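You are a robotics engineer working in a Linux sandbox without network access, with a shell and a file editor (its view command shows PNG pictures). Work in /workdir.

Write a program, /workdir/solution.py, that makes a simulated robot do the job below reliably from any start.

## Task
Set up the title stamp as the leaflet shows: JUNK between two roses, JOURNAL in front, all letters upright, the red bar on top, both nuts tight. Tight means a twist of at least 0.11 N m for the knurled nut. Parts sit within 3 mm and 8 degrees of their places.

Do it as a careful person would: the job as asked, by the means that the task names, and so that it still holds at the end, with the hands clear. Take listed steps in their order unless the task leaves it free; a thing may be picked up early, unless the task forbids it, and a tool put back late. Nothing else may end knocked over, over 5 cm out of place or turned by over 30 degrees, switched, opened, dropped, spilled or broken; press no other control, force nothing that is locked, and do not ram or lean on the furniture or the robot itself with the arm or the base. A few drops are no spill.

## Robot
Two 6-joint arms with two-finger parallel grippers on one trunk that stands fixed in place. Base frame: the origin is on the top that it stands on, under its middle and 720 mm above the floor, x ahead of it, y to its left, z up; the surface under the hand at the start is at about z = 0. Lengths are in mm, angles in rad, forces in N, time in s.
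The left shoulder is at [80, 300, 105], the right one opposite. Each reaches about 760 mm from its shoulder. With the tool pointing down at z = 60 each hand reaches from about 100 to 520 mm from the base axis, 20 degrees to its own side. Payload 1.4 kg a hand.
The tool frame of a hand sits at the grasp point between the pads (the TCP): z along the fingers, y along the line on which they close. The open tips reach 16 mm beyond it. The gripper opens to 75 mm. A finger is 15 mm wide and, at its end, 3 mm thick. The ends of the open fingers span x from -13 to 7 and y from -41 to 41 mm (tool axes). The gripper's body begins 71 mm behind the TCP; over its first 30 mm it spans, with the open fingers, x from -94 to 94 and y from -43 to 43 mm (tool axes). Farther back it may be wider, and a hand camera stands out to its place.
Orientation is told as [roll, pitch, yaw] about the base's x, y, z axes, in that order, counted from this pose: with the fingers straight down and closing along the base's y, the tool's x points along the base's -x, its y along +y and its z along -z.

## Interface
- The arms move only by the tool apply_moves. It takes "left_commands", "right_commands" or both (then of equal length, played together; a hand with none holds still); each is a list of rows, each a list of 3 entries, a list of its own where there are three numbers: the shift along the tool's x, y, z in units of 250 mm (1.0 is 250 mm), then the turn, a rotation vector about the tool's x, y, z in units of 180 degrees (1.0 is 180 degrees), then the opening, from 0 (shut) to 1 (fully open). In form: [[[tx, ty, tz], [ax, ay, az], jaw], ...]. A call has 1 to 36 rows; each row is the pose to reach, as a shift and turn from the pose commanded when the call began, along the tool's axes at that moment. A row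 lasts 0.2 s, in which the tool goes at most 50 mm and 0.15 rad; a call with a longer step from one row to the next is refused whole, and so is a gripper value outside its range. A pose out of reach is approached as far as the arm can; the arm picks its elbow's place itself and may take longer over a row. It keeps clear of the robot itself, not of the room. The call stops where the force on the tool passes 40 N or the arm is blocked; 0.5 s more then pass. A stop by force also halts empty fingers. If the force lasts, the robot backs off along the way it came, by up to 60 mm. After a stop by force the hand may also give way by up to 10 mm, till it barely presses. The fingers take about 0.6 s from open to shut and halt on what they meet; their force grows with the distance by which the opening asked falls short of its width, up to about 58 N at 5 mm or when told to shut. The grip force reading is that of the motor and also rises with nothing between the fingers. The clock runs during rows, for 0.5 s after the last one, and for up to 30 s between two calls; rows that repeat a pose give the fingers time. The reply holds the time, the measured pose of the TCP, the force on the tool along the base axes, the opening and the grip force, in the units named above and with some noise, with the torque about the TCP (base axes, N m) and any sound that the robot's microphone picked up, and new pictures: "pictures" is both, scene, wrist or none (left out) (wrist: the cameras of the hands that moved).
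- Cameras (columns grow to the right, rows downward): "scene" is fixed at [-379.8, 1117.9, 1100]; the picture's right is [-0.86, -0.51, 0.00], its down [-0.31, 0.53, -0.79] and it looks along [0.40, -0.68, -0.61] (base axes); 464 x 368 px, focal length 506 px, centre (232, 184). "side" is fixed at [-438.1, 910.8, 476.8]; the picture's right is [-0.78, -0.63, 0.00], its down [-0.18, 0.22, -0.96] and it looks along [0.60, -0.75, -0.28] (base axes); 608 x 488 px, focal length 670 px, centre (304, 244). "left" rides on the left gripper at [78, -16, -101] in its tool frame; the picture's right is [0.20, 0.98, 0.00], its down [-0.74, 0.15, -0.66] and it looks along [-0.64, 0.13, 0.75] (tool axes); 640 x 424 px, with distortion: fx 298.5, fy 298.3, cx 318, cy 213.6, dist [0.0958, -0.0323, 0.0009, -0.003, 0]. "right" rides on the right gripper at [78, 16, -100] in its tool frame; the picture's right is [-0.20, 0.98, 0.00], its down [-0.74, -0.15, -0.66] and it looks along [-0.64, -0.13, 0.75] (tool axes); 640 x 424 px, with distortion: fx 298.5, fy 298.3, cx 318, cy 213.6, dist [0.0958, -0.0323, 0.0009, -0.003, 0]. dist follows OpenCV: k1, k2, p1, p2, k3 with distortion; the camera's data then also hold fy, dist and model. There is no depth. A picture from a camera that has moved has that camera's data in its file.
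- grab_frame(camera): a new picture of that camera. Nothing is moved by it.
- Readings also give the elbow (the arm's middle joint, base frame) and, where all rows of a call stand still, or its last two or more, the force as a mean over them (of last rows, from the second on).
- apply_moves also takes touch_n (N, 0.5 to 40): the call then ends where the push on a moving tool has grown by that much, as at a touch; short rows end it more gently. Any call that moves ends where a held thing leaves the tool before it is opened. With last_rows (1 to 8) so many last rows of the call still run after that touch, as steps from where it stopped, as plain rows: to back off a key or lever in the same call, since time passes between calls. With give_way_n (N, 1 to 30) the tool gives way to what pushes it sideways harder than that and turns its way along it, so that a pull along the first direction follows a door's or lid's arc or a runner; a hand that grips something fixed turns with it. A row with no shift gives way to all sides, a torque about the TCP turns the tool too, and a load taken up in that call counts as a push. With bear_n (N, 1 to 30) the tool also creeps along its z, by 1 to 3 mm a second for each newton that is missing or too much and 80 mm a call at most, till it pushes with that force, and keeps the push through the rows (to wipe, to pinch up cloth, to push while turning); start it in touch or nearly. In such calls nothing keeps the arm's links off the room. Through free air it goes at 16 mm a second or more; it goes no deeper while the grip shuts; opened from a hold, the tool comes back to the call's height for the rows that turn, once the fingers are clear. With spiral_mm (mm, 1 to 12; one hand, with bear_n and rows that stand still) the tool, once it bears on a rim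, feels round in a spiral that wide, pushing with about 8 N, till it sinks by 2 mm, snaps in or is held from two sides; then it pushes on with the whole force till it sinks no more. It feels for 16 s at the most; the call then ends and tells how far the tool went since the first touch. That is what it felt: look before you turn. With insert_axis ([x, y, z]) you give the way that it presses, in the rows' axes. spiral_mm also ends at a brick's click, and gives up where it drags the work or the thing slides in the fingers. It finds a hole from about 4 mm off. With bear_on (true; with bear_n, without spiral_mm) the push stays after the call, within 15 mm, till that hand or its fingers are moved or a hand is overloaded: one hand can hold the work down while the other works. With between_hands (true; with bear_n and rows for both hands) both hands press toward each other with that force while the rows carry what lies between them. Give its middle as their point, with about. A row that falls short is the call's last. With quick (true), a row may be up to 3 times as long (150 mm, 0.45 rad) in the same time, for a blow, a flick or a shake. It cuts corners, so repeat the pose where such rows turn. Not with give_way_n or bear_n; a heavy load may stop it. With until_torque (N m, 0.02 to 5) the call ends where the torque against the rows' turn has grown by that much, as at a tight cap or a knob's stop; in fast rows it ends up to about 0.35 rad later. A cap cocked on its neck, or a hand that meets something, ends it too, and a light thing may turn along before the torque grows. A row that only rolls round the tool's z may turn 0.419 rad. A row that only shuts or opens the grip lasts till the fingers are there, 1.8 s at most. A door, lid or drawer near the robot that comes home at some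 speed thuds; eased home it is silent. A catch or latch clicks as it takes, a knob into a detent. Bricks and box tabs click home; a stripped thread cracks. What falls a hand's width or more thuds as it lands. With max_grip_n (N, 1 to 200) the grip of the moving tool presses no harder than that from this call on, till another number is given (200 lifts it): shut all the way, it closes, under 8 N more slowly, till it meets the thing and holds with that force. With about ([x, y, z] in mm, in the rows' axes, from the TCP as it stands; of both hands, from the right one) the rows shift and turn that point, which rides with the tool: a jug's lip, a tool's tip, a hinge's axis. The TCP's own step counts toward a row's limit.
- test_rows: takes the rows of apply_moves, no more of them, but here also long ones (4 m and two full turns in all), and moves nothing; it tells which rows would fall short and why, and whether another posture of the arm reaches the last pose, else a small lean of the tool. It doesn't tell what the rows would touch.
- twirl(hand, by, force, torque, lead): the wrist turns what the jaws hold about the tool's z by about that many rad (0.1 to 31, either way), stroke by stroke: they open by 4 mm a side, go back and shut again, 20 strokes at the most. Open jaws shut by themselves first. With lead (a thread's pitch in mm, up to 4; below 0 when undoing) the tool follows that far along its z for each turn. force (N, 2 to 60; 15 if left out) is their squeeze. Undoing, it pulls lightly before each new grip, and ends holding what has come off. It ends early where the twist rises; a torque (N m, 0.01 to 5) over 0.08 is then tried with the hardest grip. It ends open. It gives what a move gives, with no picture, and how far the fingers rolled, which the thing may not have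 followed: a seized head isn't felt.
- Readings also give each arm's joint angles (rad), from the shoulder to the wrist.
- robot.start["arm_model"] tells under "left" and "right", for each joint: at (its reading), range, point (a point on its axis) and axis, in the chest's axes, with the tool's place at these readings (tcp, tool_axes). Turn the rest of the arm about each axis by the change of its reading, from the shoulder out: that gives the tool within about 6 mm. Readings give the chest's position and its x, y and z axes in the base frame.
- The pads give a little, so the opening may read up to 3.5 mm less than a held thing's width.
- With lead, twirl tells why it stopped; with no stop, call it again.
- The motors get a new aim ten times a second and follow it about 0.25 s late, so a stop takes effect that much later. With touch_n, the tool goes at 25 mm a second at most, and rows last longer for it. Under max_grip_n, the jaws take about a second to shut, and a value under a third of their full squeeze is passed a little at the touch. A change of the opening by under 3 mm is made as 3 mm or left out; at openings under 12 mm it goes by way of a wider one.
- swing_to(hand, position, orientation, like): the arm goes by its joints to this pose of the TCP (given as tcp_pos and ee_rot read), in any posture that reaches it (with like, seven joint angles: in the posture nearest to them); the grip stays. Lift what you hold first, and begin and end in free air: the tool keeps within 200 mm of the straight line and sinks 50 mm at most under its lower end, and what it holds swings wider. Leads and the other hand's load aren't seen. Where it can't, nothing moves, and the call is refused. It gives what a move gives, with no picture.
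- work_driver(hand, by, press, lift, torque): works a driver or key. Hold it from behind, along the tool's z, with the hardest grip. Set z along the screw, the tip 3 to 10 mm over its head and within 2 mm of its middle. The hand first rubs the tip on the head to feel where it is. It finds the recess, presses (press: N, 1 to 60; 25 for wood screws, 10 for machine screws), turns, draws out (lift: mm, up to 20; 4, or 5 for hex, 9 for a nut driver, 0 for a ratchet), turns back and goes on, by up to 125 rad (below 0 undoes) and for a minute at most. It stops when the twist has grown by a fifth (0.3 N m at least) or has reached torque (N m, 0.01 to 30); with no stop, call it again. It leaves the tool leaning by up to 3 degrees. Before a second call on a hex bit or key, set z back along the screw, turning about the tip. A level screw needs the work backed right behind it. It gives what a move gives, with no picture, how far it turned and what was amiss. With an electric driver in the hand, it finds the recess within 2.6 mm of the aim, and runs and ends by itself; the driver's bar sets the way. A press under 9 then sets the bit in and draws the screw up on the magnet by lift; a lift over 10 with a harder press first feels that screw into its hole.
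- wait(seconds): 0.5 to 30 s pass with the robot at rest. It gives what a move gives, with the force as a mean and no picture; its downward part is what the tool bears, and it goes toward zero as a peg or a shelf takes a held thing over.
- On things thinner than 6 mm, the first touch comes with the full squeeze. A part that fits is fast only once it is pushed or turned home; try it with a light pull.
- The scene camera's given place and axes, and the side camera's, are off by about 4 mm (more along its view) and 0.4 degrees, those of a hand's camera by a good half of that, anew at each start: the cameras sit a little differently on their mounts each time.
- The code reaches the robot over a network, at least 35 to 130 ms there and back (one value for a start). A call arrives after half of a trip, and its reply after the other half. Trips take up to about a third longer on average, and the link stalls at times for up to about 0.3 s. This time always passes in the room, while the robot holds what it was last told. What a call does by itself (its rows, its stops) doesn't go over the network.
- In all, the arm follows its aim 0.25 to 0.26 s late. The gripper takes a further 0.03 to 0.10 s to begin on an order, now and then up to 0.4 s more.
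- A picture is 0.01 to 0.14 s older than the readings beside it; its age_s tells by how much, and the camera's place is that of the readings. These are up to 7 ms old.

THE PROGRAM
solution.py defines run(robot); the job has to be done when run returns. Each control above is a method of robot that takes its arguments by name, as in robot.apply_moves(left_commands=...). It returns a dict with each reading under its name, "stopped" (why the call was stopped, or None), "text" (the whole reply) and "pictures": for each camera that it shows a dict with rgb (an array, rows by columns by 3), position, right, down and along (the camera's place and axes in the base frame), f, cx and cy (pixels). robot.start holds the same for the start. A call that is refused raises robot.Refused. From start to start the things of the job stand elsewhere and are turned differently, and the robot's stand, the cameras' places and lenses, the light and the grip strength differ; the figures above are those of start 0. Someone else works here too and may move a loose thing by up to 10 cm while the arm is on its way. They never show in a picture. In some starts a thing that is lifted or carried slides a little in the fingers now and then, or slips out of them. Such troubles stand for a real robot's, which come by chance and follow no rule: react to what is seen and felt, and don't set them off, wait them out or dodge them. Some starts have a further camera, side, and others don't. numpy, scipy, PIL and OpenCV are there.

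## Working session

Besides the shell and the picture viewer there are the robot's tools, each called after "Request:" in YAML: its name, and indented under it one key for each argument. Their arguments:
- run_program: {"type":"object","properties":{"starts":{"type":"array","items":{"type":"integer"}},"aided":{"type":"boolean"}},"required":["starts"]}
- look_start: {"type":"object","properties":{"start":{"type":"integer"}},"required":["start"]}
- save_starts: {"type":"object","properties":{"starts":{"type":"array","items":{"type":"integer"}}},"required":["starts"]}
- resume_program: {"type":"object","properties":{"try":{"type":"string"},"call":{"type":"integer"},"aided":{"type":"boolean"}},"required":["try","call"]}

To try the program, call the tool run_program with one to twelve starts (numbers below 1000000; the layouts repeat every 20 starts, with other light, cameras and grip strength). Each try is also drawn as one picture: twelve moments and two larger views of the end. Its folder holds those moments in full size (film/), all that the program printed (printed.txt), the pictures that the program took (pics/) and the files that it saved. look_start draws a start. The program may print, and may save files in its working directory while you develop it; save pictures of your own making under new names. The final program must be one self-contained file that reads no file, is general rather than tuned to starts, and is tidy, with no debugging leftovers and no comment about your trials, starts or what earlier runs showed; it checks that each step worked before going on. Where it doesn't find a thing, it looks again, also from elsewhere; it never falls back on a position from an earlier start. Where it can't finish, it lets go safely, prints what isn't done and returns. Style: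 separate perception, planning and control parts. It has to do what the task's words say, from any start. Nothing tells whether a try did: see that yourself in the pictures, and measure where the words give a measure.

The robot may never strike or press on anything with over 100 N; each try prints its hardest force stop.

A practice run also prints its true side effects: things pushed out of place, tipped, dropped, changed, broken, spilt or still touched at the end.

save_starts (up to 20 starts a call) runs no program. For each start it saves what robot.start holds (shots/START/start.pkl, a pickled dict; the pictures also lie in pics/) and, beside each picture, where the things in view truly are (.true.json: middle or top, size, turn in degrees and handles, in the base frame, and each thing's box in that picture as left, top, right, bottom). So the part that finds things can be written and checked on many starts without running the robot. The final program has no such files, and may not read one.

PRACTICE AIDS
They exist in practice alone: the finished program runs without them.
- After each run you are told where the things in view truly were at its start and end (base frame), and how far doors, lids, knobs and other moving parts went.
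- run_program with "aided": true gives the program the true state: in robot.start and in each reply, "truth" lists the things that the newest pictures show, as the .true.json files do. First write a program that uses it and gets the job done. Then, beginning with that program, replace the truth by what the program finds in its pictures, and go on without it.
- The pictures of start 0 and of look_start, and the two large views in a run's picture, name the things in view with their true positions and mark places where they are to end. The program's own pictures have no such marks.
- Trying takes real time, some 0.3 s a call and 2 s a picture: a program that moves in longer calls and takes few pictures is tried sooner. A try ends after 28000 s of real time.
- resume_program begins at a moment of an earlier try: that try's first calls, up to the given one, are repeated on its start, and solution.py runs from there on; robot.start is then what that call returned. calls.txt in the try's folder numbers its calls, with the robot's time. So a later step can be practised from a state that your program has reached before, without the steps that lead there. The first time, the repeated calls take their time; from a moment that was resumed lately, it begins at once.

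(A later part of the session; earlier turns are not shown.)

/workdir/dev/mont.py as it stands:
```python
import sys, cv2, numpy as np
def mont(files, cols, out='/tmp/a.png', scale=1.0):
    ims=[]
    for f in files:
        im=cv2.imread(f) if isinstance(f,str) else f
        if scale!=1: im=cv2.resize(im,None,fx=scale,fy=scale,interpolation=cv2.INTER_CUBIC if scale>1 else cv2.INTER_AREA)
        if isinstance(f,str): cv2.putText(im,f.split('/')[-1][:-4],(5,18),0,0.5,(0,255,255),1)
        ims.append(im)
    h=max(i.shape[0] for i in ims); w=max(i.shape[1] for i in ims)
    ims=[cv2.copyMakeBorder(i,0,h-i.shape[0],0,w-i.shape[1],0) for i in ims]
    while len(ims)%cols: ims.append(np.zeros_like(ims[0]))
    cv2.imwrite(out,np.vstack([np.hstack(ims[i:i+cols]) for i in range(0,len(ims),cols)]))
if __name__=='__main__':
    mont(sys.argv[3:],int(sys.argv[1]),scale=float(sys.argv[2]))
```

View /tmp/b.png

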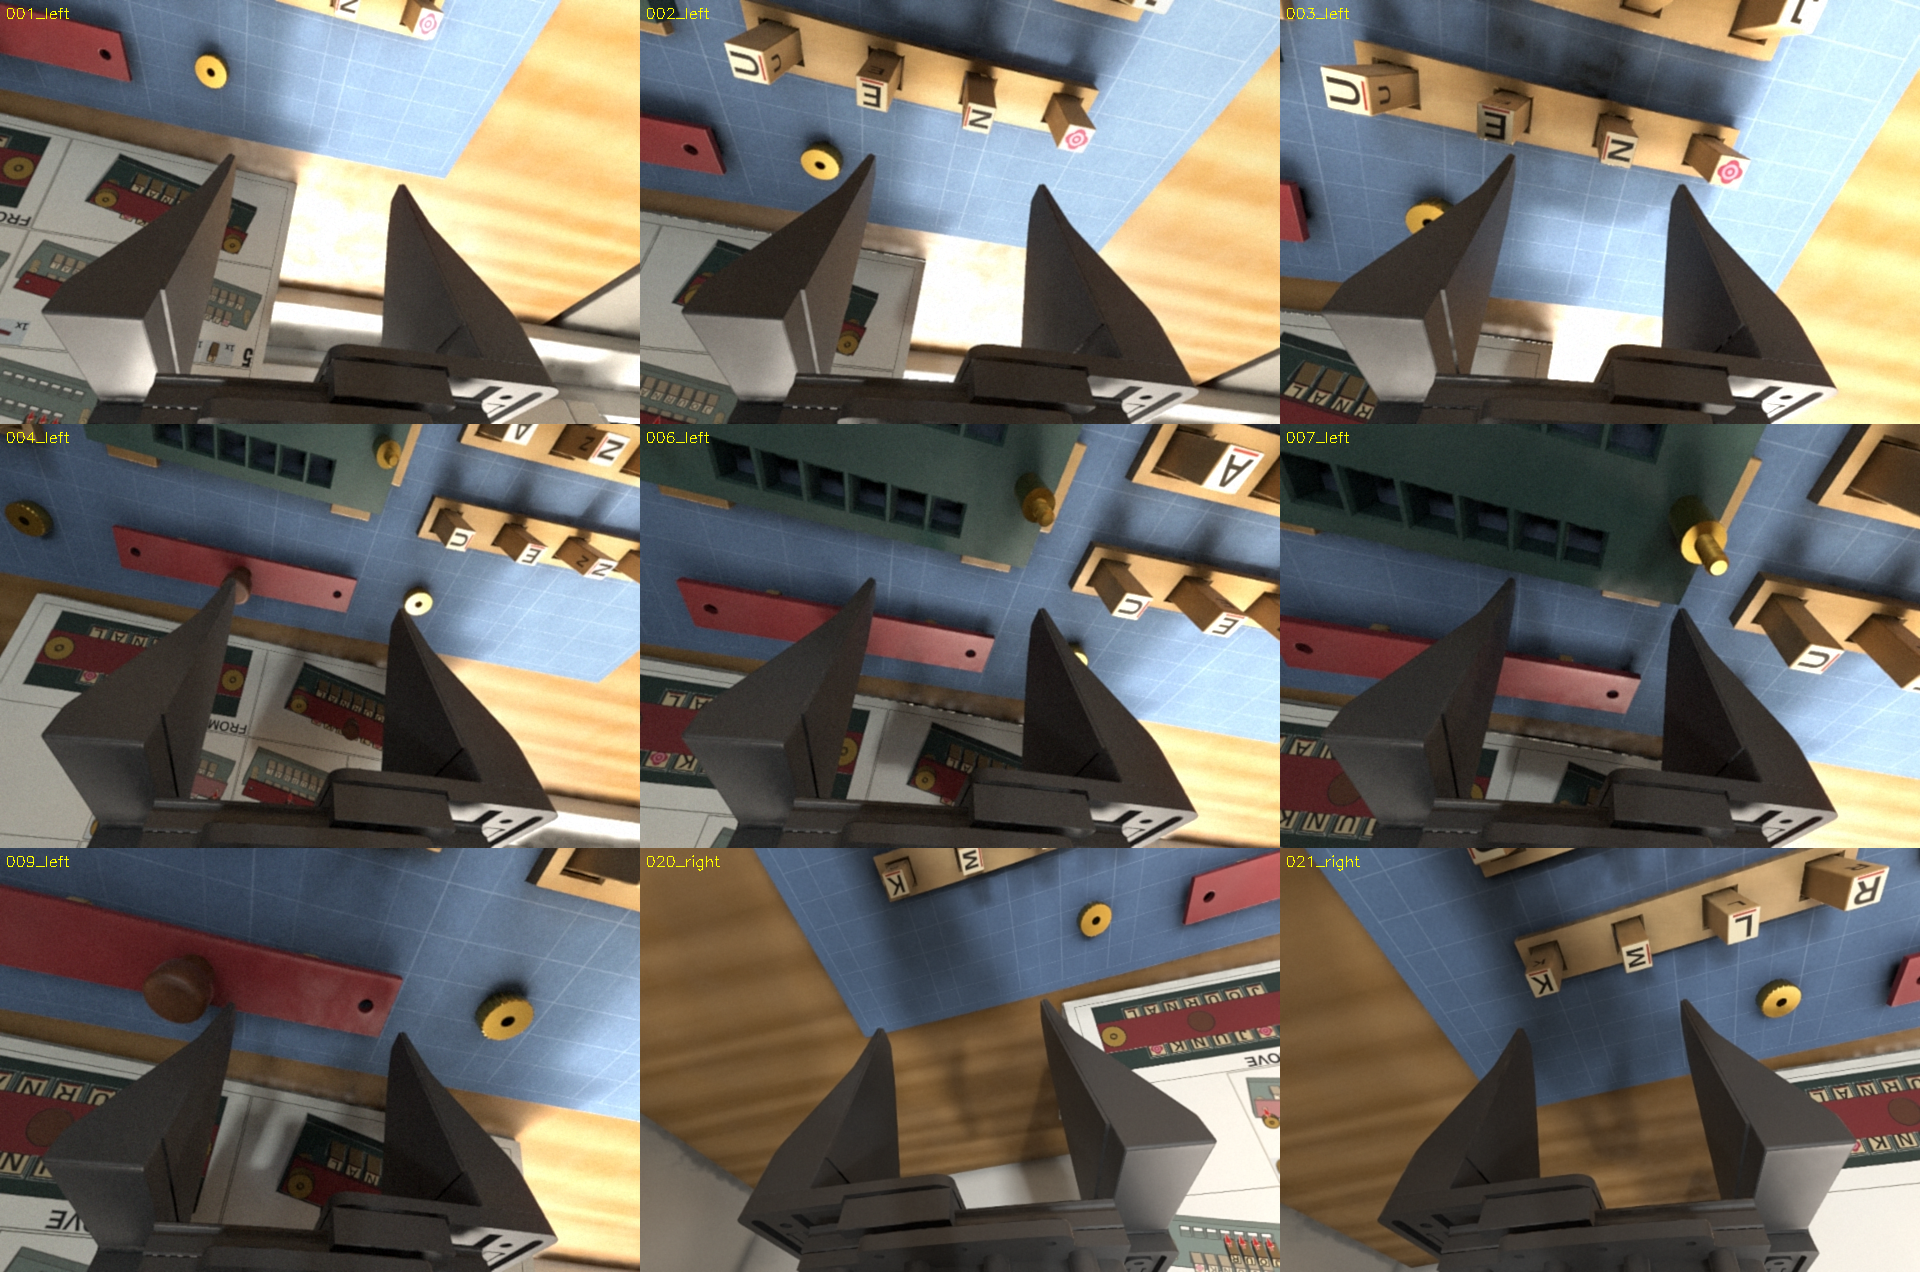

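View /tmp/a.png

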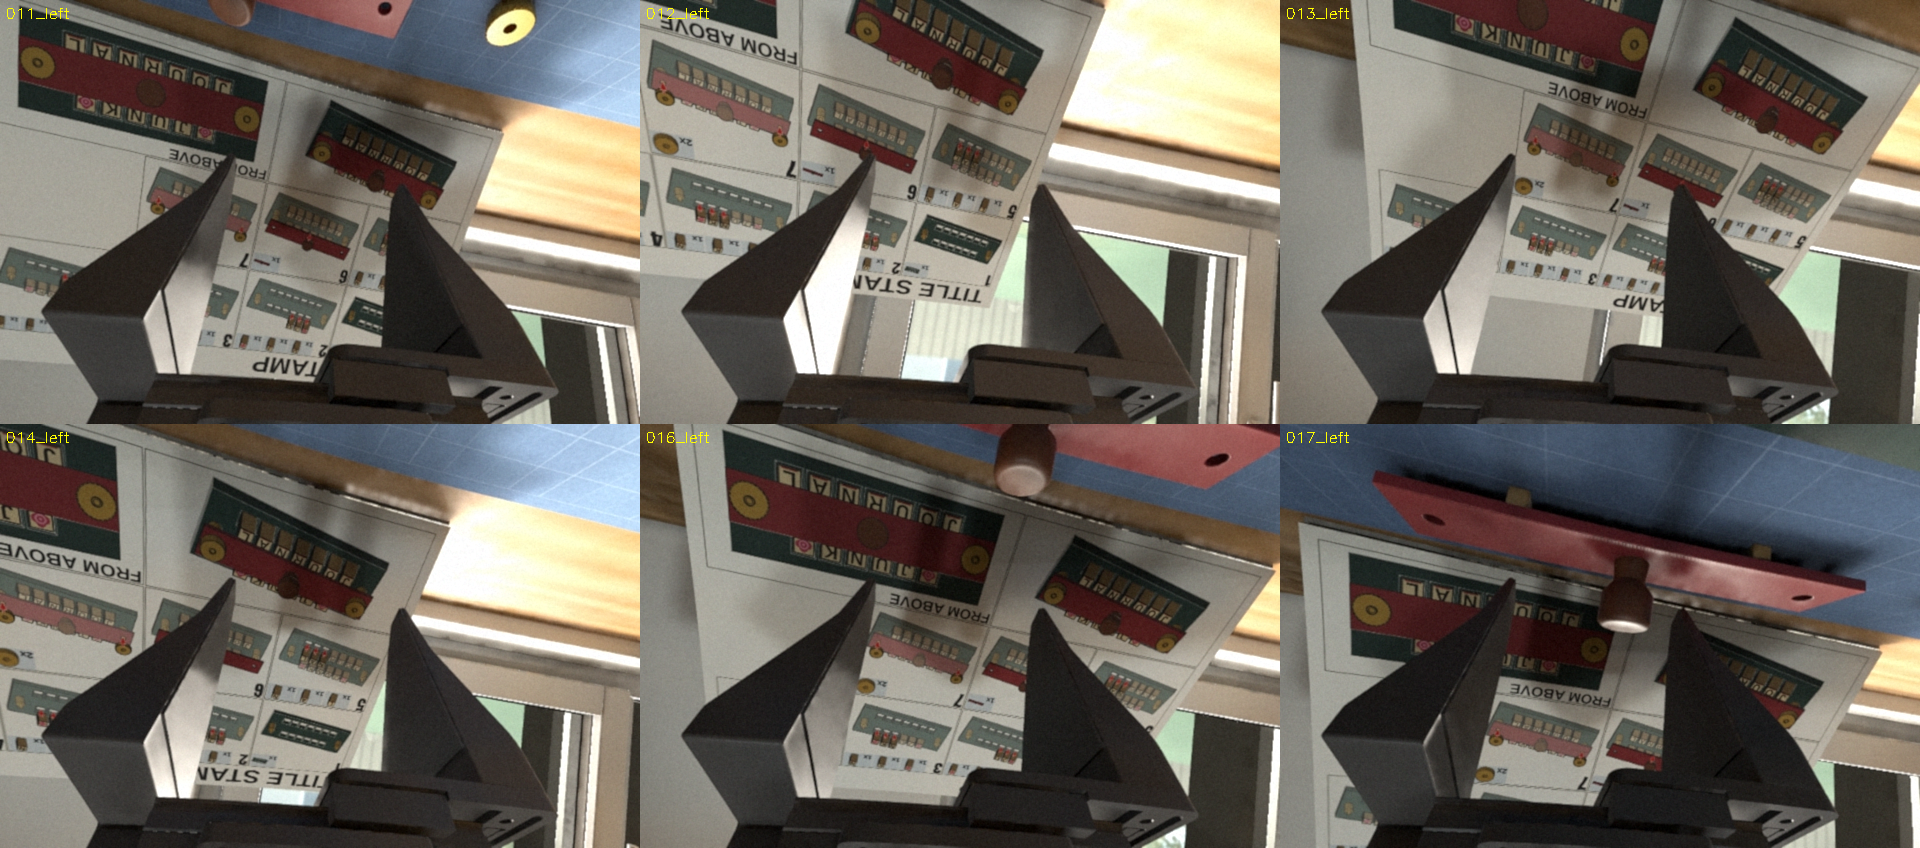

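```bash
cd /workdir; cat > dev/kin.py <<'EOF'
import numpy as np
from scipy.spatial.transform import Rotation as Rot
R0 = np.diag([-1.0, 1.0, -1.0])
def rpy_to_R(r): return Rot.from_euler('xyz', r).as_matrix() @ R0
def R_to_rpy(R): return Rot.from_matrix(R @ R0).as_euler('xyz')
def rodr(w):
    t = np.linalg.norm(w)
    if t < 1e-12: return np.eye(3)
    k = w/t; K = np.array([[0,-k[2],k[1]],[k[2],0,-k[0]],[-k[1],k[0],0]])
    return np.eye(3)+np.sin(t)*K+(1-np.cos(t))*K@K
def rlog(R): return Rot.from_matrix(R).as_rotvec()
class Kin:
    def __init__(s, start, side):
        m = start['arm_model'][side]
        s.idx = [i for i,a in enumerate(m['axis']) if np.linalg.norm(a) > .5]
        s.at = np.array(m['at'])[s.idx]; s.rng = np.array(m['range'])[s.idx]
        c = np.array([0,0,105.])
        s.pt = np.array(m['point'])[s.idx]+c
        s.ax = np.array(m['axis'])[s.idx]; s.ax /= np.linalg.norm(s.ax,axis=1)[:,None]
        s.tcp = np.array(m['tcp'])+c
        s.R = Rot.from_matrix(np.array(m['tool_axes']).T).as_matrix()
    def fk(s, q, jac=False):
        R, t = np.eye(3), np.zeros(3); A=[];P=[]
        for i in range(6):
            A.append(R@s.ax[i]); P.append(R@s.pt[i]+t)
            Ri = rodr(s.ax[i]*(q[i]-s.at[i]))
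            t = R@(s.pt[i]-Ri@s.pt[i])+t; R = R@Ri
        p = R@s.tcp+t
        if jac:
            A=np.array(A);P=np.array(P)
            return p, R@s.R, np.vstack([np.cross(A,p-P).T, A.T])
        return p, R@s.R
    def seed(s, p, R):
        q = s.at.copy()
        d = np.arctan2(p[1]-s.pt[0][1], p[0]-s.pt[0][0])
        q[0] = d*s.ax[0][2]
        yaw = np.arctan2(R[1,1],R[0,1])-np.pi/2
        q[5] = ((yaw-d+np.pi)%(2*np.pi)-np.pi)*np.sign(s.ax[5][2])
        return q
    def ik(s, p, R, q0=None):
        q = s.seed(p,R) if q0 is None else np.array(q0,float)
        W = np.array([1,1,1,200,200,200.])
        for it in range(60):
            pp,RR,J = s.fk(q,True)
            e = np.r_[p-pp, rlog(R@RR.T)]*W
            if np.linalg.norm(e)<1e-3: break
            J = J*W[:,None]
            dq = np.linalg.solve(J.T@J+np.eye(6)*1.0, J.T@e)
            q = q+dq*min(1,0.3/np.abs(dq).max())
        margin = np.minimum(q-s.rng[:,0], s.rng[:,1]-q).min()
        return q, (margin if np.linalg.norm(e)<0.05 else -9)
EOF
cat > /tmp/t.py <<'EOF'
import sys; sys.path.insert(0,'dev')
from kin import *
import pickle
L=pickle.load(open('runs/003_start1/log.pkl','rb'))
st=L[0]['r']
K={s:Kin(st,s) for s in ('left','right')}
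for e in L[1:6]+L[-2:]:
    s=e['side']; r=e['r']; q=np.array(r[s+'_joint angles'])[K[s].idx]
    p,R=K[s].fk(q)
    print(np.round(p-r[s+'_tcp_pos'],2), np.round(rlog(R@rpy_to_R(r[s+'_ee_rot']).T),4))
k=K['left']
print('      ',np.arange(100,560,30))
for z in (10,30,50,70,90,110,130,150,170,200):
    print(z,[ round(float(k.ik(np.array([60+r,300,z]),rpy_to_R([0,0,0]))[1]),2) for r in np.arange(100,560,30)])
for z in (20,50,80,100,120):
    for r in np.arange(400,560,2):
        q,m=k.ik(np.array([60+r,300,z]),rpy_to_R([0,0,0]))
        if m<0.0: print(z,r,np.round(qq,2));break
        qq=q
print(L[1]['r']['truth'].keys() if isinstance(L[1]['r']['truth'],dict) else L[1]['r']['truth'][:2])
import json
for s in (5,7,9,13,14,16,18):
    print(s,[x for x in json.load(open(f'shots/{s}/pics/000_scene.true.json'))['things'] if 'bar' in x['name']])
EOF
python3 /tmp/t.py
```

```text
[ 0.02 -0.22  0.13] [-0.0004 -0.0012  0.001 ]
[-0.1  -0.09  0.24] [ 0.0002 -0.0011 -0.    ]
[ 0.66 -0.14  0.3 ] [ 0.0007 -0.0009  0.0013]
[ 0.14  0.08 -0.1 ] [-0.0005  0.0001  0.0023]
[-0.14 -0.48  0.47] [ 0.0004 -0.0001  0.0014]
[ 0.07  0.32 -0.1 ] [ 0.0006  0.0014 -0.0009]
[-0.16 -0.03  0.36] [-0.     -0.0005  0.0001]
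       [100 130 160 190 220 250 280 310 340 370 400 430 460 490 520 550]
10 [0.43, 0.52, 0.61, 0.69, 0.69, 0.67, 0.65, 0.61, 0.55, 0.49, 0.41, 0.3, 0.12, -9.0, -9.0, -9.0]
30 [0.49, 0.55, 0.59, 0.6, 0.61, 0.59, 0.57, 0.53, 0.48, 0.42, 0.34, 0.23, 0.02, -9.0, -9.0, -9.0]
50 [0.4, 0.46, 0.5, 0.52, 0.52, 0.51, 0.49, 0.46, 0.41, 0.35, 0.26, 0.14, -9.0, -9.0, -9.0, -9.0]
70 [0.31, 0.37, 0.41, 0.43, 0.44, 0.43, 0.41, 0.38, 0.34, 0.27, 0.19, 0.05, -9.0, -9.0, -9.0, -9.0]
90 [0.23, 0.29, 0.33, 0.35, 0.36, 0.36, 0.34, 0.31, 0.26, 0.2, 0.1, -0.06, -9.0, -9.0, -9.0, -9.0]
110 [0.15, 0.2, 0.24, 0.27, 0.28, 0.28, 0.26, 0.23, 0.18, 0.11, 0.01, -0.26, -9.0, -9.0, -9.0, -9.0]
130 [0.07, 0.13, 0.17, 0.19, 0.2, 0.2, 0.18, 0.15, 0.1, 0.03, -0.1, -9.0, -9.0, -9.0, -9.0, -9.0]
150 [-0.0, 0.05, 0.09, 0.11, 0.12, 0.12, 0.1, 0.07, 0.01, -0.07, -0.24, -9.0, -9.0, -9.0, -9.0, -9.0]
170 [-0.07, -0.03, 0.01, 0.03, 0.04, 0.04, 0.02, -0.02, -0.08, -0.18, -9.0, -9.0, -9.0, -9.0, -9.0, -9.0]
200 [-0.18, -0.14, -0.11, -0.09, -0.08, -0.09, -0.11, -0.16, -0.24, -9.0, -9.0, -9.0, -9.0, -9.0, -9.0, -9.0]
20 466 [-0.    1.14  0.49  1.51  1.57 -0.  ]
50 452 [-0.    1.03  0.58  1.53  1.57 -0.  ]
80 430 [-0.    0.89  0.73  1.52  1.57 -0.  ]
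100 414 [-0.    0.8   0.81  1.53  1.57 -0.  ]
120 400 [-0.    0.8   0.81  1.53  1.57 -0.  ]
[{'name': 'rose stamp', 'centre': [310.0, 325.0, 27.0], 'size': [14.0, 14.0, 42.0], 'yaw': -90.0, 'tilt': 0, 'foot_top_z': [6.0, 48.0]}, {'name': 'letter j stamp', 'centre': [250.0, 325.0, 27.0], 'size': [14.0, 14.0, 42.0], 'yaw': -90.0, 'tilt': 0, 'foot_top_z': [6.0, 48.0]}]
5 [{'name': 'pressure bar', 'centre': [399.0, -112.0, 23.0], 'size': [190.0, 34.0, 34.0], 'yaw': 60.0, 'tilt': 0, 'foot_top_z': [6.0, 40.0], 'box': [123, 211, 180, 291]}]
7 [{'name': 'pressure bar', 'centre': [397.0, 7.0, 31.0], 'size': [190.0, 34.0, 34.0], 'yaw': 77.0, 'tilt': 0, 'foot_top_z': [14.0, 48.0], 'box': [264, 176, 272, 187]}]
9 [{'name': 'pressure bar', 'centre': [397.0, -125.0, 28.0], 'size': [190.0, 34.0, 34.0], 'yaw': -76.0, 'tilt': 3, 'foot_top_z': [6.0, 51.0], 'box': [97, 243, 191, 268]}]
13 [{'name': 'pressure bar', 'centre': [362.0, -116.0, 29.0], 'size': [190.0, 34.0, 34.0], 'yaw': 90.0, 'tilt': 24, 'foot_top_z': [6.0, 51.0], 'box': [159, 135, 225, 200]}]
14 [{'name': 'pressure bar', 'centre': [359.0, 33.0, 29.0], 'size': [190.0, 34.0, 34.0], 'yaw': -98.0, 'tilt': 13, 'foot_top_z': [6.0, 52.0], 'box': [277, 148, 340, 215]}]
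16 [{'name': 'pressure bar', 'centre': [363.0, -6.0, 29.0], 'size': [190.0, 34.0, 34.0], 'yaw': -83.0, 'tilt': 14, 'foot_top_z': [6.0, 53.0]}]
18 [{'name': 'pressure bar', 'centre': [403.0, -37.0, 29.0], 'size': [190.0, 34.0, 34.0], 'yaw': 62.0, 'tilt': 4, 'foot_top_z': [6.0, 52.0], 'box': [149, 172, 179, 204]}]
```

```bash
cd /workdir; cat > dev/lib1.py <<'EOF'
import pickle, time
LOG = []
class Arm:
    def __init__(s, robot, side):
        s.robot, s.side = robot, side
        s.last = robot.start
        s.cp = np.array(robot.start[side+'_tcp_pos'], float)
        s.cR = rpy_to_R(robot.start[side+'_ee_rot'])
        s.jaw = robot.start[side+'_width']/75
        s.jaw = min(1.0, s.jaw)
        s.kin = Kin(robot.start, side) if 'arm_model' in robot.start else None
    def p(s): return np.array(s.last[s.side+'_tcp_pos'])
    def R(s): return rpy_to_R(s.last[s.side+'_ee_rot'])
    def row(s, p, R):
        return [list(s.cR.T @ (np.array(p) - s.cp)/250), list(rlog(s.cR.T @ R)/np.pi), s.jaw]
    def play(s, poses, pictures='none', tag='', quiet=False, **kw):
        r = s.robot.apply_moves(**{s.side+'_commands': [s.row(*x) for x in poses]}, pictures=pictures, **kw)
        s.cp, s.cR, s.last = np.array(poses[-1][0], float), poses[-1][1], r
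        LOG.append(dict(tag=tag, side=s.side, cp=s.cp, cR=s.cR, r=r, poses=poses))
        extra = [f'{k}: {v}' for k,v in r.items() if 'reach' in k or 'sound' in k]
        if not quiet: print(f"{tag} t={r['time']} {s.side} cmd {np.round(s.cp,1)} {np.round(R_to_rpy(s.cR),3)} -> err {np.round(s.p()-s.cp,1)} {np.round(rlog(s.R()@s.cR.T),3)} F {r[s.side+'_wrist_force']} w {r[s.side+'_width']} stop {r['stopped']} {extra}")
        if r['stopped'] or any('reach' in e for e in extra): s.cp, s.cR = s.p(), s.R()
        return r
    def go(s, p, rpy=(0,0,0), jaw=None, pictures='wrist', step=40, hold=1, tag='', **kw):
        R = rpy_to_R(rpy); p = np.array(p,float)
        if s.kin and s.kin.ik(p,R)[1] < 0.01: print('skip', p, rpy, s.kin.ik(p,R)); return None
        if jaw is not None: s.jaw = jaw
        w = rlog(s.cR.T @ R)
        n = int(max(1, np.ceil(np.linalg.norm(p-s.cp)/step), np.ceil(np.linalg.norm(w)/0.14)))
        poses = [(s.cp+(p-s.cp)*k/n, s.cR@rodr(w*k/n)) for k in range(1,n+1)]
        return s.play(poses+[poses[-1]]*hold, pictures, tag, **kw)
def dump():
    pickle.dump(LOG, open('log.pkl', 'wb'))
EOF
cat dev/kin.py dev/lib1.py > solution.py; cat >> solution.py <<'EOF'
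def run(robot):
    L, R = Arm(robot, 'left'), Arm(robot, 'right')
    LOG.append(dict(tag='start', r=robot.start))
    h = np.pi/2
    try:
        L.go([280, 250, 130], tag='rack')
        L.go([230, 250, 120], (0,0.2,0), tag='rack')
        L.go([230, 150, 120], (0,0.2,0), tag='rack')
        L.go([230, 30, 120], (0,0.2,0), tag='holder')
        L.go([230, 30, 100], (0,0.0,0), tag='holder')
        L.go([280, 30, 110], (0,0.0,0), tag='holder')
        L.go([220, 60, 70], (0,0.0,0), tag='holder')
        L.go([210, 0, 60], (0,-0.5,0), tag='holder')
        L.go([200, 90, 50], (0,-0.7,0), tag='holder')
        L.go([200, 200, 50], (0,-0.7,0), tag='rack')
        L.go([200, 200, 110], (0,0,0), tag='rack')
        L.go([280, 30, 120], (0,0,-h), tag='holder')
        L.go([280, 80, 110], (0,0,-h), tag='holder')
        L.go([298, 30, 100], (0,0,-h), jaw=0.0, hold=4, tag='holder')
        L.go([298, 30, 100], (0,0,-h), jaw=14/75, hold=4, tag='holder')
        L.go([298, 30, 100], (0,0,-h), jaw=30/75, hold=4, tag='holder')
        p0 = np.array([298, 30, 105.])
        L.go(p0, (0,0,-h), jaw=1, tag='holder')
        for ax in range(3):
            for v in (1,2,3,4,5,6,5,4,3,2,1,0,-1,-2,-3,-4,-5,-6,-3,0):
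                d = np.zeros(3); d[ax]=v
                L.go(p0+d, (0,0,-h), hold=0, pictures='wrist' if v%3==0 else 'none', tag=f'fr{ax}')
        L.go([330, 30, 120], (0,0,0), tag='bar')
        L.go([350, 30, 90], (0,0,0), tag='bar')
        L.go([370, 110, 230], (0,-1.2,0), tag='leaf')
        L.go([400, 110, 290], (0,-1.3,0), tag='leaf')
        L.go([400, 0, 290], (0,-1.3,0), tag='leaf')
        L.go([340, 200, 150], (0,-0.3,0), tag='leaf')
        L.go([310, 325, 100], (0,0,0), tag='rose')
        L.go([310, 325, 100], (0,0,-h), jaw=0.45, tag='rose')
    finally:
        dump()
EOF
```

```text
(no output)
```

Request:
run_program:
  starts: [1]
  aided: true

```text
start 1: the program ran to its end; ended at 96 s after 85 calls; force stops 0; side effects: none; picture: runs/004_start1/film.png
truly, at the start (base frame, mm): rose stamp middle [310.0, 325.0, 27.0], turned -90.0 degrees; letter j stamp middle [250.0, 325.0, 27.0], turned -90.0 degrees; letter u stamp middle [250.0, -265.0, 27.0], turned 0.0 degrees; letter n stamp middle [250.0, 225.0, 27.0], turned 0.0 degrees; letter k stamp middle [310.0, -265.0, 27.0], turned -90.0 degrees; rose stamp middle [250.0, -165.0, 27.0], turned -180.0 degrees; letter j stamp middle [250.0, -215.0, 27.0], turned -90.0 degrees; letter o stamp middle [250.0, 275.0, 27.0], turned -90.0 degrees; letter u stamp middle [310.0, 175.0, 27.0], turned -180.0 degrees; letter r stamp middle [310.0, -115.0, 27.0], turned -90.0 degrees; letter n stamp middle [310.0, 275.0, 27.0], turned 0.0 degrees; letter a stamp middle [250.0, 175.0, 27.0], turned -90.0 degrees; letter l stamp middle [310.0, -165.0, 27.0], turned -90.0 degrees; pressure bar middle [385.0, 30.0, 31.0], turned -90.0 degrees; knurled nut middle [380.0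, 186.0, 12.0], turned -90.0 degrees; knurled nut middle [380.0, -126.0, 12.0], turned -90.0 degrees
truly, at the end (base frame, mm): rose stamp middle [310.0, 325.0, 27.0], turned -90.0 degrees; letter j stamp middle [250.0, 325.0, 27.0], turned -90.0 degrees; letter u stamp middle [250.0, -265.0, 27.0], turned 0.0 degrees; letter n stamp middle [250.0, 225.0, 27.0], turned 0.0 degrees; letter k stamp middle [310.0, -265.0, 27.0], turned -90.0 degrees; rose stamp middle [250.0, -165.0, 27.0], turned -180.0 degrees; letter j stamp middle [250.0, -215.0, 27.0], turned -90.0 degrees; letter o stamp middle [250.0, 275.0, 27.0], turned -90.0 degrees; letter u stamp middle [310.0, 175.0, 27.0], turned -180.0 degrees; letter r stamp middle [310.0, -115.0, 27.0], turned -90.0 degrees; letter n stamp middle [310.0, 275.0, 27.0], turned 0.0 degrees; letter a stamp middle [250.0, 175.0, 27.0], turned -90.0 degrees; letter l stamp middle [310.0, -165.0, 27.0], turned -90.0 degrees; pressure bar middle [385.0, 30.0, 31.0], turned -90.0 degrees; knurled nut middle [380.0, 186.0, 12.0], turned -90.0 degrees; knurled nut middle [380.0, -126.0, 12.0], turned -90.0 degrees
0.     0.    -1.571] -> err [0.3 0.2 1. ] [0.002 0.002 0.005] F [1.3, -1.4, 1.1] w 74.6 stop None []
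fr2 t=71.8 left cmd [298.  30. 105.] [ 0.     0.    -1.571] -> err [-0.3  0.5  0.9] [0.003 0.004 0.004] F [1.7, -2.0, 0.5] w 74.6 stop None []
fr2 t=72.7 left cmd [298.  30. 104.] [ 0.     0.    -1.571] -> err [0.2 0.6 0.6] [0.003 0.004 0.004] F [1.1, -2.3, 1.4] w 74.6 stop None []
fr2 t=73.6 left cmd [298.  30. 103.] [ 0.     0.    -1.571] -> err [-0.1  0.6  0.6] [0.003 0.004 0.004] F [1.0, -2.2, 0.5] w 74.6 stop None []
fr2 t=74.4 left cmd [298.  30. 102.] [ 0.     0.    -1.571] -> err [-0.2  0.3  1. ] [0.003 0.004 0.004] F [1.6, -2.0, -0.2] w 74.6 stop None []
fr2 t=75.3 left cmd [298.  30. 101.] [ 0.     0.    -1.571] -> err [0.  0.2 0.5] [0.002 0.002 0.004] F [0.9, -0.7, 0.1] w 74.6 stop None []
fr2 t=76.1 left cmd [298.  30. 100.] [ 0.     0.    -1.571] -> err [ 0.3 -0.8  0.9] [0.    0.    0.004] F [0.8, -0.3, 1.6] w 74.6 stop None []
fr2 t=77.0 left cmd [298.  30.  99.] [ 0.     0.    -1.571] -> err [0.5 0.2 0.5] [0.002 0.002 0.004] F [0.7, -0.7, 1.2] w 74.6 stop None []
fr2 t=77.9 left cmd [298.  30. 102.] [ 0.     0.    -1.571] -> err [-0.1 -0.3 -0.8] [0.002 0.002 0.004] F [-0.7, 0.6, -1.5] w 74.6 stop None []
fr2 t=78.8 left cmd [298.  30. 105.] [ 0.     0.    -1.571] -> err [ 0.  -0.8 -0.8] [0.    0.    0.002] F [-1.2, 2.9, -2.1] w 74.6 stop None []
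bar t=82.0 left cmd [330.  30. 120.] [ 0.  0. -0.] -> err [ 0.1 -0.4 -1.4] [-0.    -0.002 -0.005] F [3.0, -2.0, 1.0] w 74.6 stop None []
bar t=83.1 left cmd [350.  30.  90.] [ 0.  0. -0.] -> err [1.  0.5 0.4] [ 0.    -0.003  0.004] F [0.3, 0.6, 0.3] w 74.6 stop None []
leaf t=85.8 left cmd [370. 110. 230.] [ 0.  -1.2 -0. ] -> err [ 0.1 -1.1 -1.6] [-0.004  0.008 -0.004] F [2.1, -1.5, 2.0] w 74.6 stop None []
leaf t=87.0 left cmd [400. 110. 290.] [ 0.  -1.3 -0. ] -> err [ 0.3  1.8 -0.5] [0.001 0.003 0.001] F [-0.8, 0.4, -0.4] w 74.6 stop None []
leaf t=88.5 left cmd [400.   0. 290.] [ 0.  -1.3 -0. ] -> err [ 0.5 -2.6 -0.1] [-0.001  0.    -0.007] F [-1.0, 1.5, -1.6] w 74.6 stop None []
leaf t=91.0 left cmd [340. 200. 150.] [-0.  -0.3  0. ] -> err [ 0.3 -0.2  1.5] [-0.002 -0.009  0.008] F [0.7, 0.1, 0.9] w 74.6 stop None []
rose t=92.6 left cmd [310. 325. 100.] [-0.  0.  0.] -> err [ 1.   1.3 -1.2] [ 0.009 -0.009  0.002] F [-0.2, -1.1, 1.4] w 74.6 stop None []
rose t=95.9 left cmd [310. 325. 100.] [ 0.     0.    -1.571] -> err [ 0.5  0.5 -0.2] [ 0.002 -0.003  0.011] F [3.1, -0.8, 0.7] w 33.7 stop None []
```

```bash
cd /workdir; sed -e 's/ stop None \[\]//; s/ w 74.6//; s/left cmd//; s/\[ 0.     0.    -1.571\]//' runs/004_start1/printed.txt | head -60 | cut -c1-120; cd runs/004_start1/pics; ls *left.png | tr '\n' ' '; python3 ../../../dev/mont.py 3 1 $(ls *left.png | sed -n '3,5p;7,11p;13,16p')
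```

```text
rack t=1.6  [280. 250. 130.] [0. 0. 0.] -> err [0.3 0.1 0.6] [-0.007  0.    -0.004] F [2.1, -0.6, 1.1] w 74.9
rack t=2.9  [230. 250. 120.] [-0.   0.2  0. ] -> err [1.4 0.7 0.2] [ 0.005 -0.003 -0.006] F [1.3, 0.7, 1.3] w 74.9
rack t=4.4  [230. 150. 120.] [-0.   0.2  0. ] -> err [-0.9  3.2  0.4] [ 0.005 -0.001 -0.006] F [-2.3, 1.2, -0.8] w 74.9
holder t=5.8  [230.  30. 120.] [-0.   0.2  0. ] -> err [1.7 0.  0.1] [-0.    -0.006 -0.007] F [-1.7, 2.9, -0.8] w 74.9
holder t=7.1  [230.  30. 100.] [ 0.  0. -0.] -> err [-1.   0.4  0.2] [-0.005  0.011 -0.006] F [1.3, -2.0, 0.4] w 74.9
holder t=8.3  [280.  30. 110.] [ 0.  0. -0.] -> err [ 0.6 -0.3  0.1] [-0.005  0.003  0.003] F [-1.7, 2.0, -0.5] w 74.9
holder t=9.6  [220.  60.  70.] [ 0.  0. -0.] -> err [-0.1 -0.3 -0.6] [-0.002  0.009 -0.007] F [1.9, -1.1, 0.7] w 74.9
holder t=11.2  [210.   0.  60.] [ 0.  -0.5 -0. ] -> err [-0.9  0.7  1.4] [-0.006  0.002 -0.008] F [-0.4, 0.9, 1.4] w 74.
holder t=12.7  [200.  90.  50.] [ 0.  -0.7 -0. ] -> err [-0.7  0.7 -0.2] [ 0.002  0.009 -0.006] F [0.5, -2.3, 1.0] w 74.
rack t=14.2  [200. 200.  50.] [ 0.  -0.7 -0. ] -> err [ 1.6 -1.4  1.2] [-0.011 -0.007  0.005] F [-0.4, 0.3, 1.5] w 74.9
rack t=16.0  [200. 200. 110.] [-0.  0.  0.] -> err [ 1.2  1.1 -0.6] [ 0.002 -0.005  0.005] F [-1.4, 1.0, -0.6] w 74.9
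holder t=19.3  [280.  30. 120.]  -> err [ 0.3  0.5 -0.3] [-0.005 -0.002  0.004] F [-1.8, 2.6, -0.5] w 74.9
holder t=20.5  [280.  80. 110.]  -> err [-1.3  0.7 -0.9] [0.002 0.002 0.005] F [0.7, -2.7, 0.2] w 74.9
holder t=22.4  [298.  30. 100.]  -> err [-0.5  0.5  1.2] [-0.004 -0.002 -0.005] F [-1.2, 2.5, -2.2] w 0.0
holder t=24.2  [298.  30. 100.]  -> err [-0.4  0.2  1.2] [-0.002 -0.     0.002] F [-2.2, 2.6, -0.5] w 13.9
holder t=26.1  [298.  30. 100.]  -> err [-1.1  1.3 -0.3] [-0.     0.001  0.002] F [2.0, -2.1, -0.5] w 30.0
holder t=27.1  [298.  30. 105.]  -> err [-0.3  0.3  1. ] [-0.002 -0.     0.002] F [-1.2, 2.5, -0.9]
fr0 t=28.0  [299.  30. 105.]  -> err [-0.6  0.7  1.1] [-0.002 -0.002  0.004] F [-1.7, 1.6, -1.5]
fr0 t=28.9  [300.  30. 105.]  -> err [-0.5  0.4  0.4] [-0.002 -0.     0.006] F [-2.3, 2.4, -0.3]
fr0 t=29.7  [301.  30. 105.]  -> err [-0.2 -0.1  1.1] [-0.002 -0.002  0.006] F [-2.3, 2.1, -1.2]
fr0 t=30.6  [302.  30. 105.]  -> err [-0.8  0.1  0.9] [-0.002 -0.002  0.006] F [-1.1, 2.0, 0.0]
fr0 t=31.4  [303.  30. 105.]  -> err [-0.8  0.   0.2] [-0.002 -0.     0.006] F [-1.8, 2.3, -1.6]
fr0 t=32.2  [304.  30. 105.]  -> err [ 0.1 -0.6  0.2] [-0.002 -0.002  0.006] F [-0.7, 0.4, 0.1]
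fr0 t=33.1  [303.  30. 105.]  -> err [ 0.4  0.1 -0.5] [0.    0.    0.006] F [0.7, -1.2, 0.9]
fr0 t=33.9  [302.  30. 105.]  -> err [ 0.2  0.8 -1. ] [0.004 0.004 0.006] F [0.9, -1.3, 0.8]
fr0 t=34.8  [301.  30. 105.]  -> err [ 0.6  0.2 -0.9] [0.004 0.004 0.004] F [1.1, -0.6, 0.1]
fr0 t=35.6  [300.  30. 105.]  -> err [ 0.8  0.7 -0.7] [0.004 0.004 0.002] F [2.3, -2.2, 0.2]
fr0 t=36.5  [299.  30. 105.]  -> err [ 1.4  0.4 -0.7] [ 0.004  0.004 -0.   ] F [2.5, -1.5, 0.4]
fr0 t=37.4  [298.  30. 105.]  -> err [ 1.2  0.8 -0.4] [ 0.003  0.003 -0.001] F [1.9, -2.3, 0.9]
fr0 t=38.2  [297.  30. 105.]  -> err [ 0.8  0.8 -0.6] [ 0.005  0.003 -0.001] F [1.0, -1.7, 0.2]
fr0 t=39.1  [296.  30. 105.]  -> err [ 1.3  0.6 -0.5] [ 0.005  0.003 -0.001] F [1.8, -2.0, 1.4]
fr0 t=40.0  [295.  30. 105.]  -> err [ 1.   1.3 -1.2] [ 0.005  0.005 -0.001] F [1.8, -2.7, 1.0]
fr0 t=40.8  [294.  30. 105.]  -> err [ 1.2  1.1 -0.4] [ 0.004  0.004 -0.003] F [1.8, -1.2, 0.2]
fr0 t=41.7  [293.  30. 105.]  -> err [ 0.7  1.6 -0.9] [ 0.005  0.004 -0.003] F [1.7, -1.9, 0.0]
fr0 t=42.5  [292.  30. 105.]  -> err [ 0.1  0.5 -0.7] [ 0.005  0.004 -0.003] F [1.6, -1.6, 0.4]
fr0 t=43.4  [295.  30. 105.]  -> err [ 0.5 -0.4  0.5] [-0.002 -0.     0.002] F [-2.6, 2.7, -1.9]
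fr0 t=44.3  [298.  30. 105.]  -> err [ 0.  -0.4  0.6] [-0.002 -0.     0.005] F [-2.5, 2.1, -1.1]
fr1 t=45.1  [298.  31. 105.]  -> err [-0.4 -0.2 -0.3] [-0.     0.002  0.005] F [1.6, -2.0, 0.3]
fr1 t=46.0  [298.  32. 105.]  -> err [-0.4 -1.2 -0.3] [0.002 0.002 0.006] F [0.0, -1.0, 0.2]
fr1 t=46.8  [298.  33. 105.]  -> err [-0.6 -0.5 -1.1] [0.004 0.003 0.006] F [1.3, -2.0, 1.2]
fr1 t=47.7  [298.  34. 105.]  -> err [-0.7 -0.5 -0.7] [0.004 0.003 0.006] F [1.3, -1.9, -0.5]
fr1 t=48.5  [298.  35. 105.]  -> err [-0.7  0.4 -1.2] [0.005 0.003 0.006] F [1.7, -3.7, 0.9]
fr1 t=49.5  [298.  36. 105.]  -> err [-0.6  0.1 -1.2] [0.005 0.005 0.006] F [0.8, -2.5, 0.7]
fr1 t=50.3  [298.  35. 105.]  -> err [-0.4  0.4 -0.3] [0.003 0.003 0.006] F [-2.0, 1.6, -1.5]
fr1 t=51.3  [298.  34. 105.]  -> err [-0.7  0.7 -0.5] [0.003 0.002 0.004] F [-1.3, 1.5, -0.7]
fr1 t=52.1  [298.  33. 105.]  -> err [ 0.1 -0.4  0.8] [-0.002 -0.002  0.002] F [-1.5, 0.9, -0.9]
fr1 t=53.0  [298.  32. 105.]  -> err [0.1 0.6 0.8] [-0.002 -0.     0.002] F [0.2, 1.8, -1.3]
fr1 t=53.8  [298.  31. 105.]  -> err [0.6 0.2 1.1] [-0.002 -0.002  0.002] F [-1.9, 1.2, -0.8]
fr1 t=54.7  [298.  30. 105.]  -> err [0.3 0.8 0.5] [-0.002  0.    -0.   ] F [-1.8, 2.6, -0.8]
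fr1 t=55.5  [298.  29. 105.]  -> err [0.5 0.1 0.5] [-0.002  0.    -0.002] F [-1.4, 2.7, 0.1]
fr1 t=56.4  [298.  28. 105.]  -> err [0.1 0.6 1. ] [-0.002  0.    -0.002] F [-2.3, 2.2, -1.4]
fr1 t=57.2  [298.  27. 105.]  -> err [0.7 0.1 0.3] [-0.002  0.    -0.002] F [-1.4, 3.5, -1.8]
fr1 t=58.1  [298.  26. 105.]  -> err [0.8 0.2 0.8] [-0.002 -0.002 -0.002] F [-1.4, 3.0, -1.1]
fr1 t=59.0  [298.  25. 105.]  -> err [0.6 0.4 0. ] [-0.002  0.    -0.003] F [-2.8, 2.8, -0.4]
fr1 t=59.8  [298.  24. 105.]  -> err [0.2 0.4 0.3] [-0.002  0.    -0.003] F [-1.8, 3.6, -1.4]
fr1 t=60.7  [298.  27. 105.]  -> err [-0.3 -0.8 -1.3] [ 0.004  0.003 -0.002] F [2.0, -1.1, 1.1]
fr1 t=61.5  [298.  30. 105.]  -> err [-1.3 -0.2 -0.8] [0.005 0.005 0.002] F [1.6, -3.6, 1.6]
fr2 t=62.4  [298.  30. 106.]  -> err [-0.6  0.2 -1.2] [0.005 0.004 0.004] F [-0.7, -0.4, -1.3]
fr2 t=63.2  [298.  30. 107.]  -> err [-0.4 -1.1 -1.2] [0.002 0.002 0.004] F [-1.1, 0.7, -0.4]
fr2 t=64.1  [298.  30. 108.]  -> err [ 0.4 -0.9 -0.8] [0.    0.    0.004] F [-1.2, 1.2, -1.1]
000_left.png 001_left.png 002_left.png 003_left.png 004_left.png 006_left.png 007_left.png 008_left.png 009_left.png 011_left.png 012_left.png 013_left.png 014_left.png 016_left.png 017_left.png 018_left.png 019_left.png 021_left.png 024_left.png 028_left.png 031_left.png 035_left.png 038_left.png 042_left.png 043_left.png 044_left.png 047_left.png 051_left.png 054_left.png 058_left.png 061_left.png 065_left.png 066_left.png 067_left.png 071_left.png 074_left.png 078_left.png 081_left.png 085_left.png 088_left.png 089_left.png 091_left.png 092_left.png 093_left.png 095_left.png 096_left.png 097_left.png 099_left.png 100_left.png 101_left.png 
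```

View /tmp/a.png

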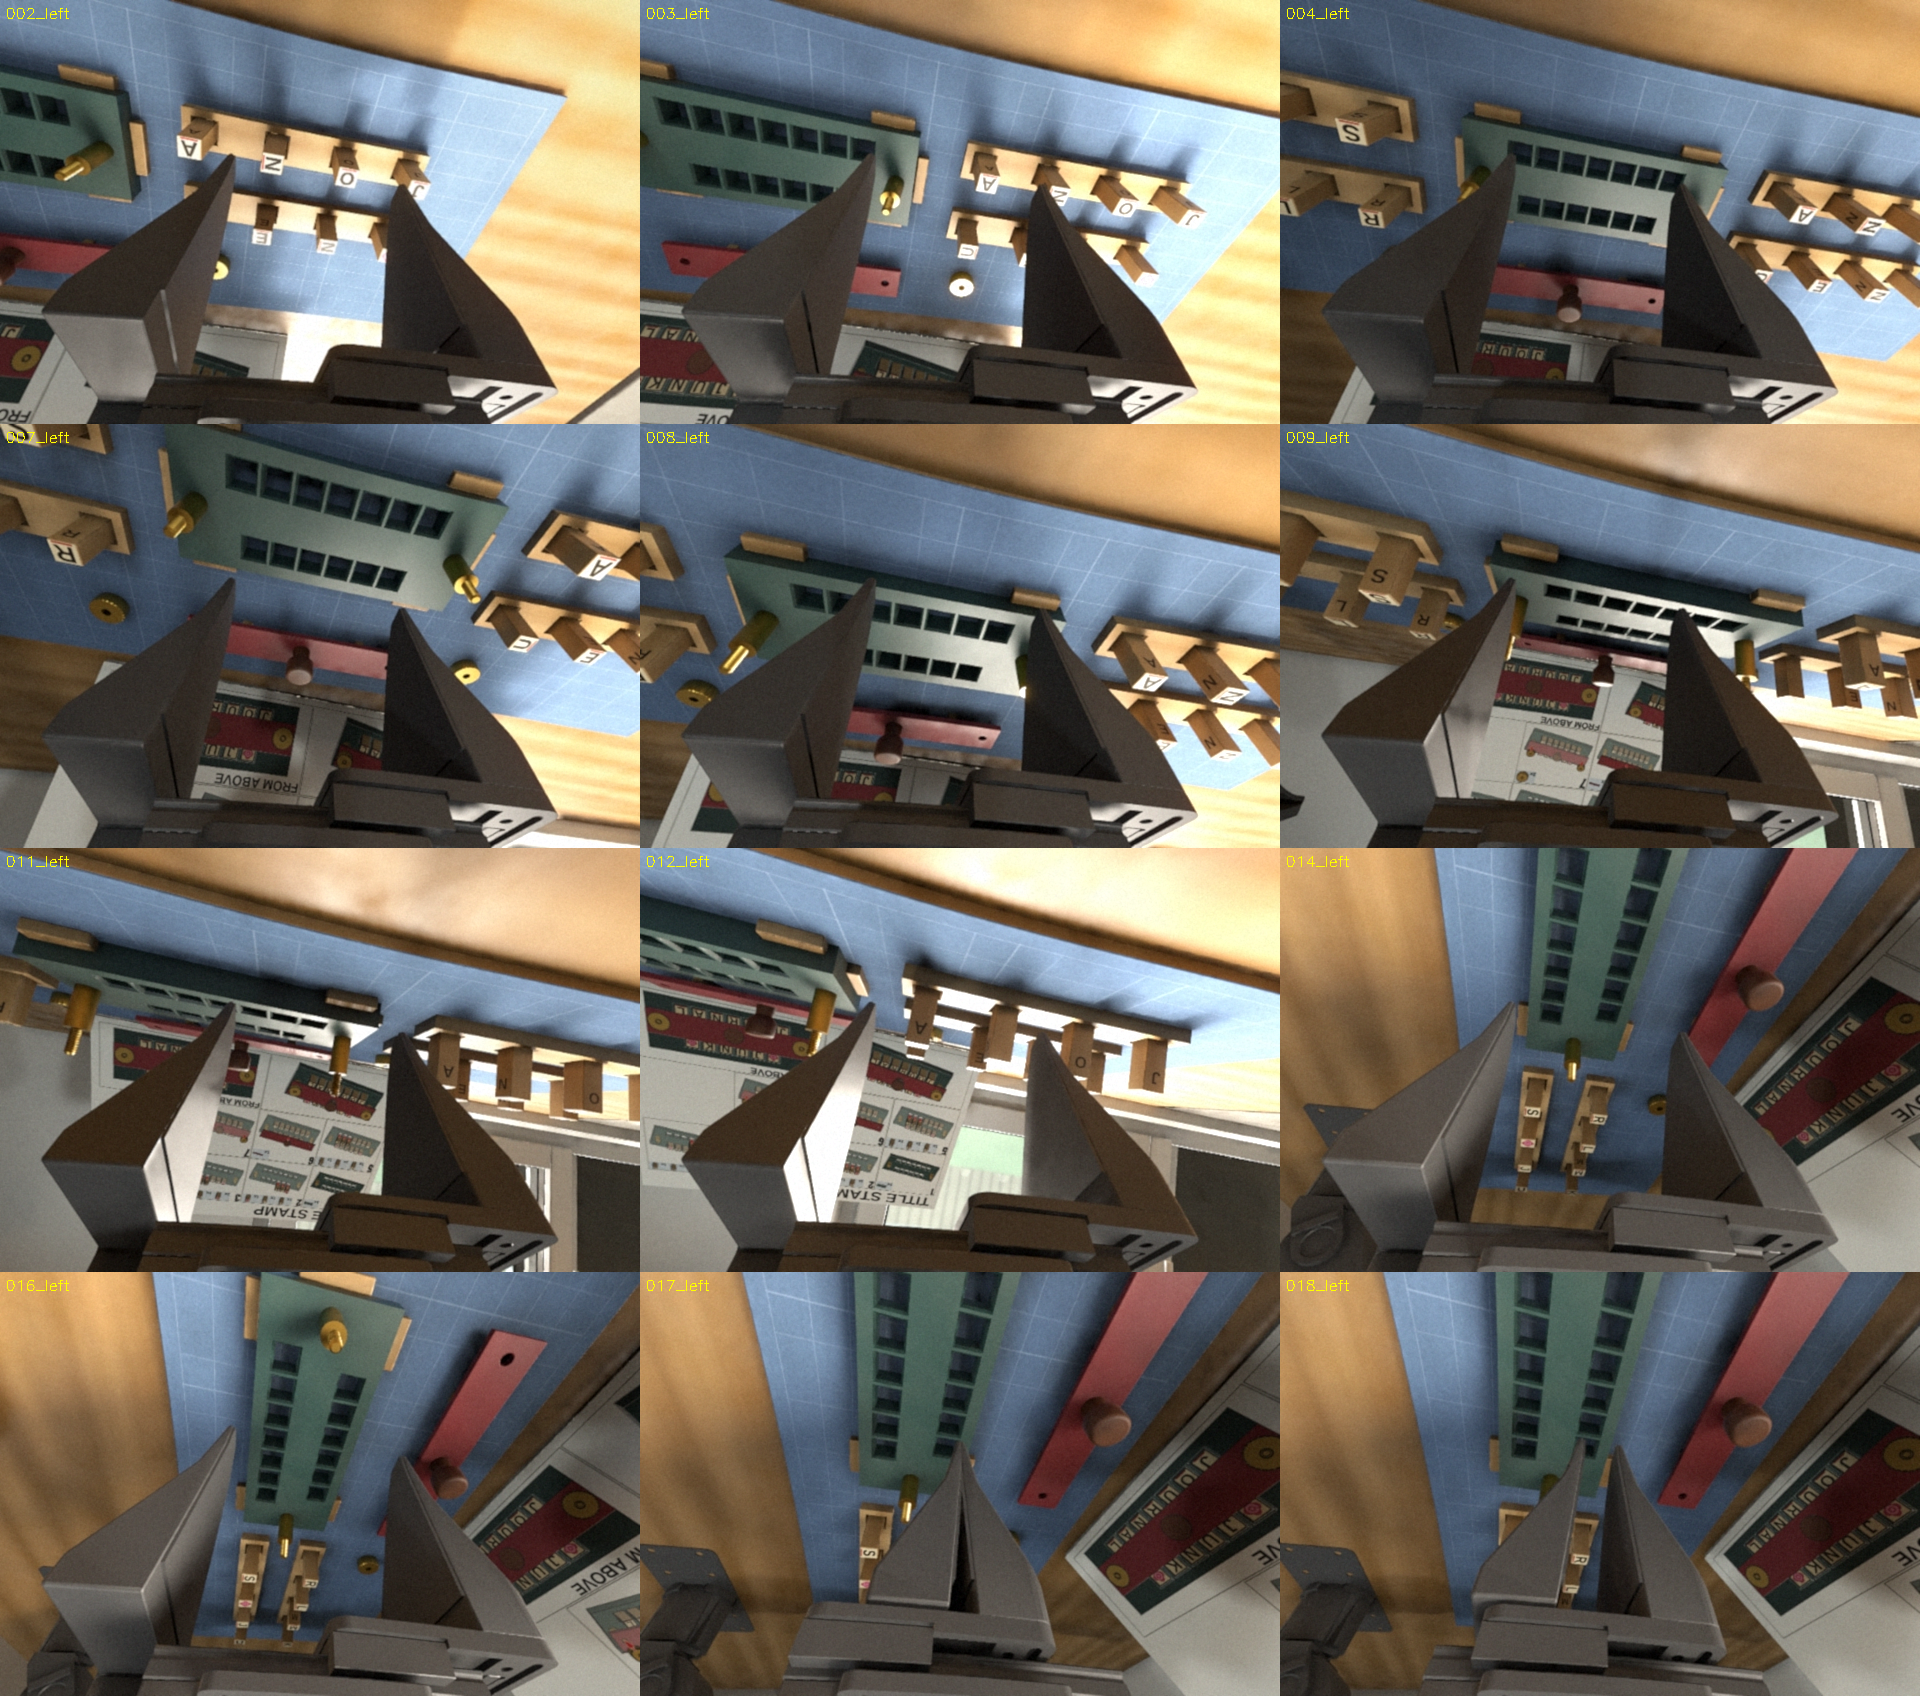

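```bash
cd /workdir/runs/004_start1/pics; python3 - <<'EOF'
import sys; sys.path.insert(0,'/workdir/dev')
from mont import mont
import cv2
ims=[cv2.resize(cv2.rotate(cv2.imread(f'{n}_left.png'),cv2.ROTATE_180),None,fx=1.5,fy=1.5,interpolation=cv2.INTER_CUBIC) for n in ('095','096','097','093','100','101')]
mont(ims,2)
EOF
```

```text
(no output)
```

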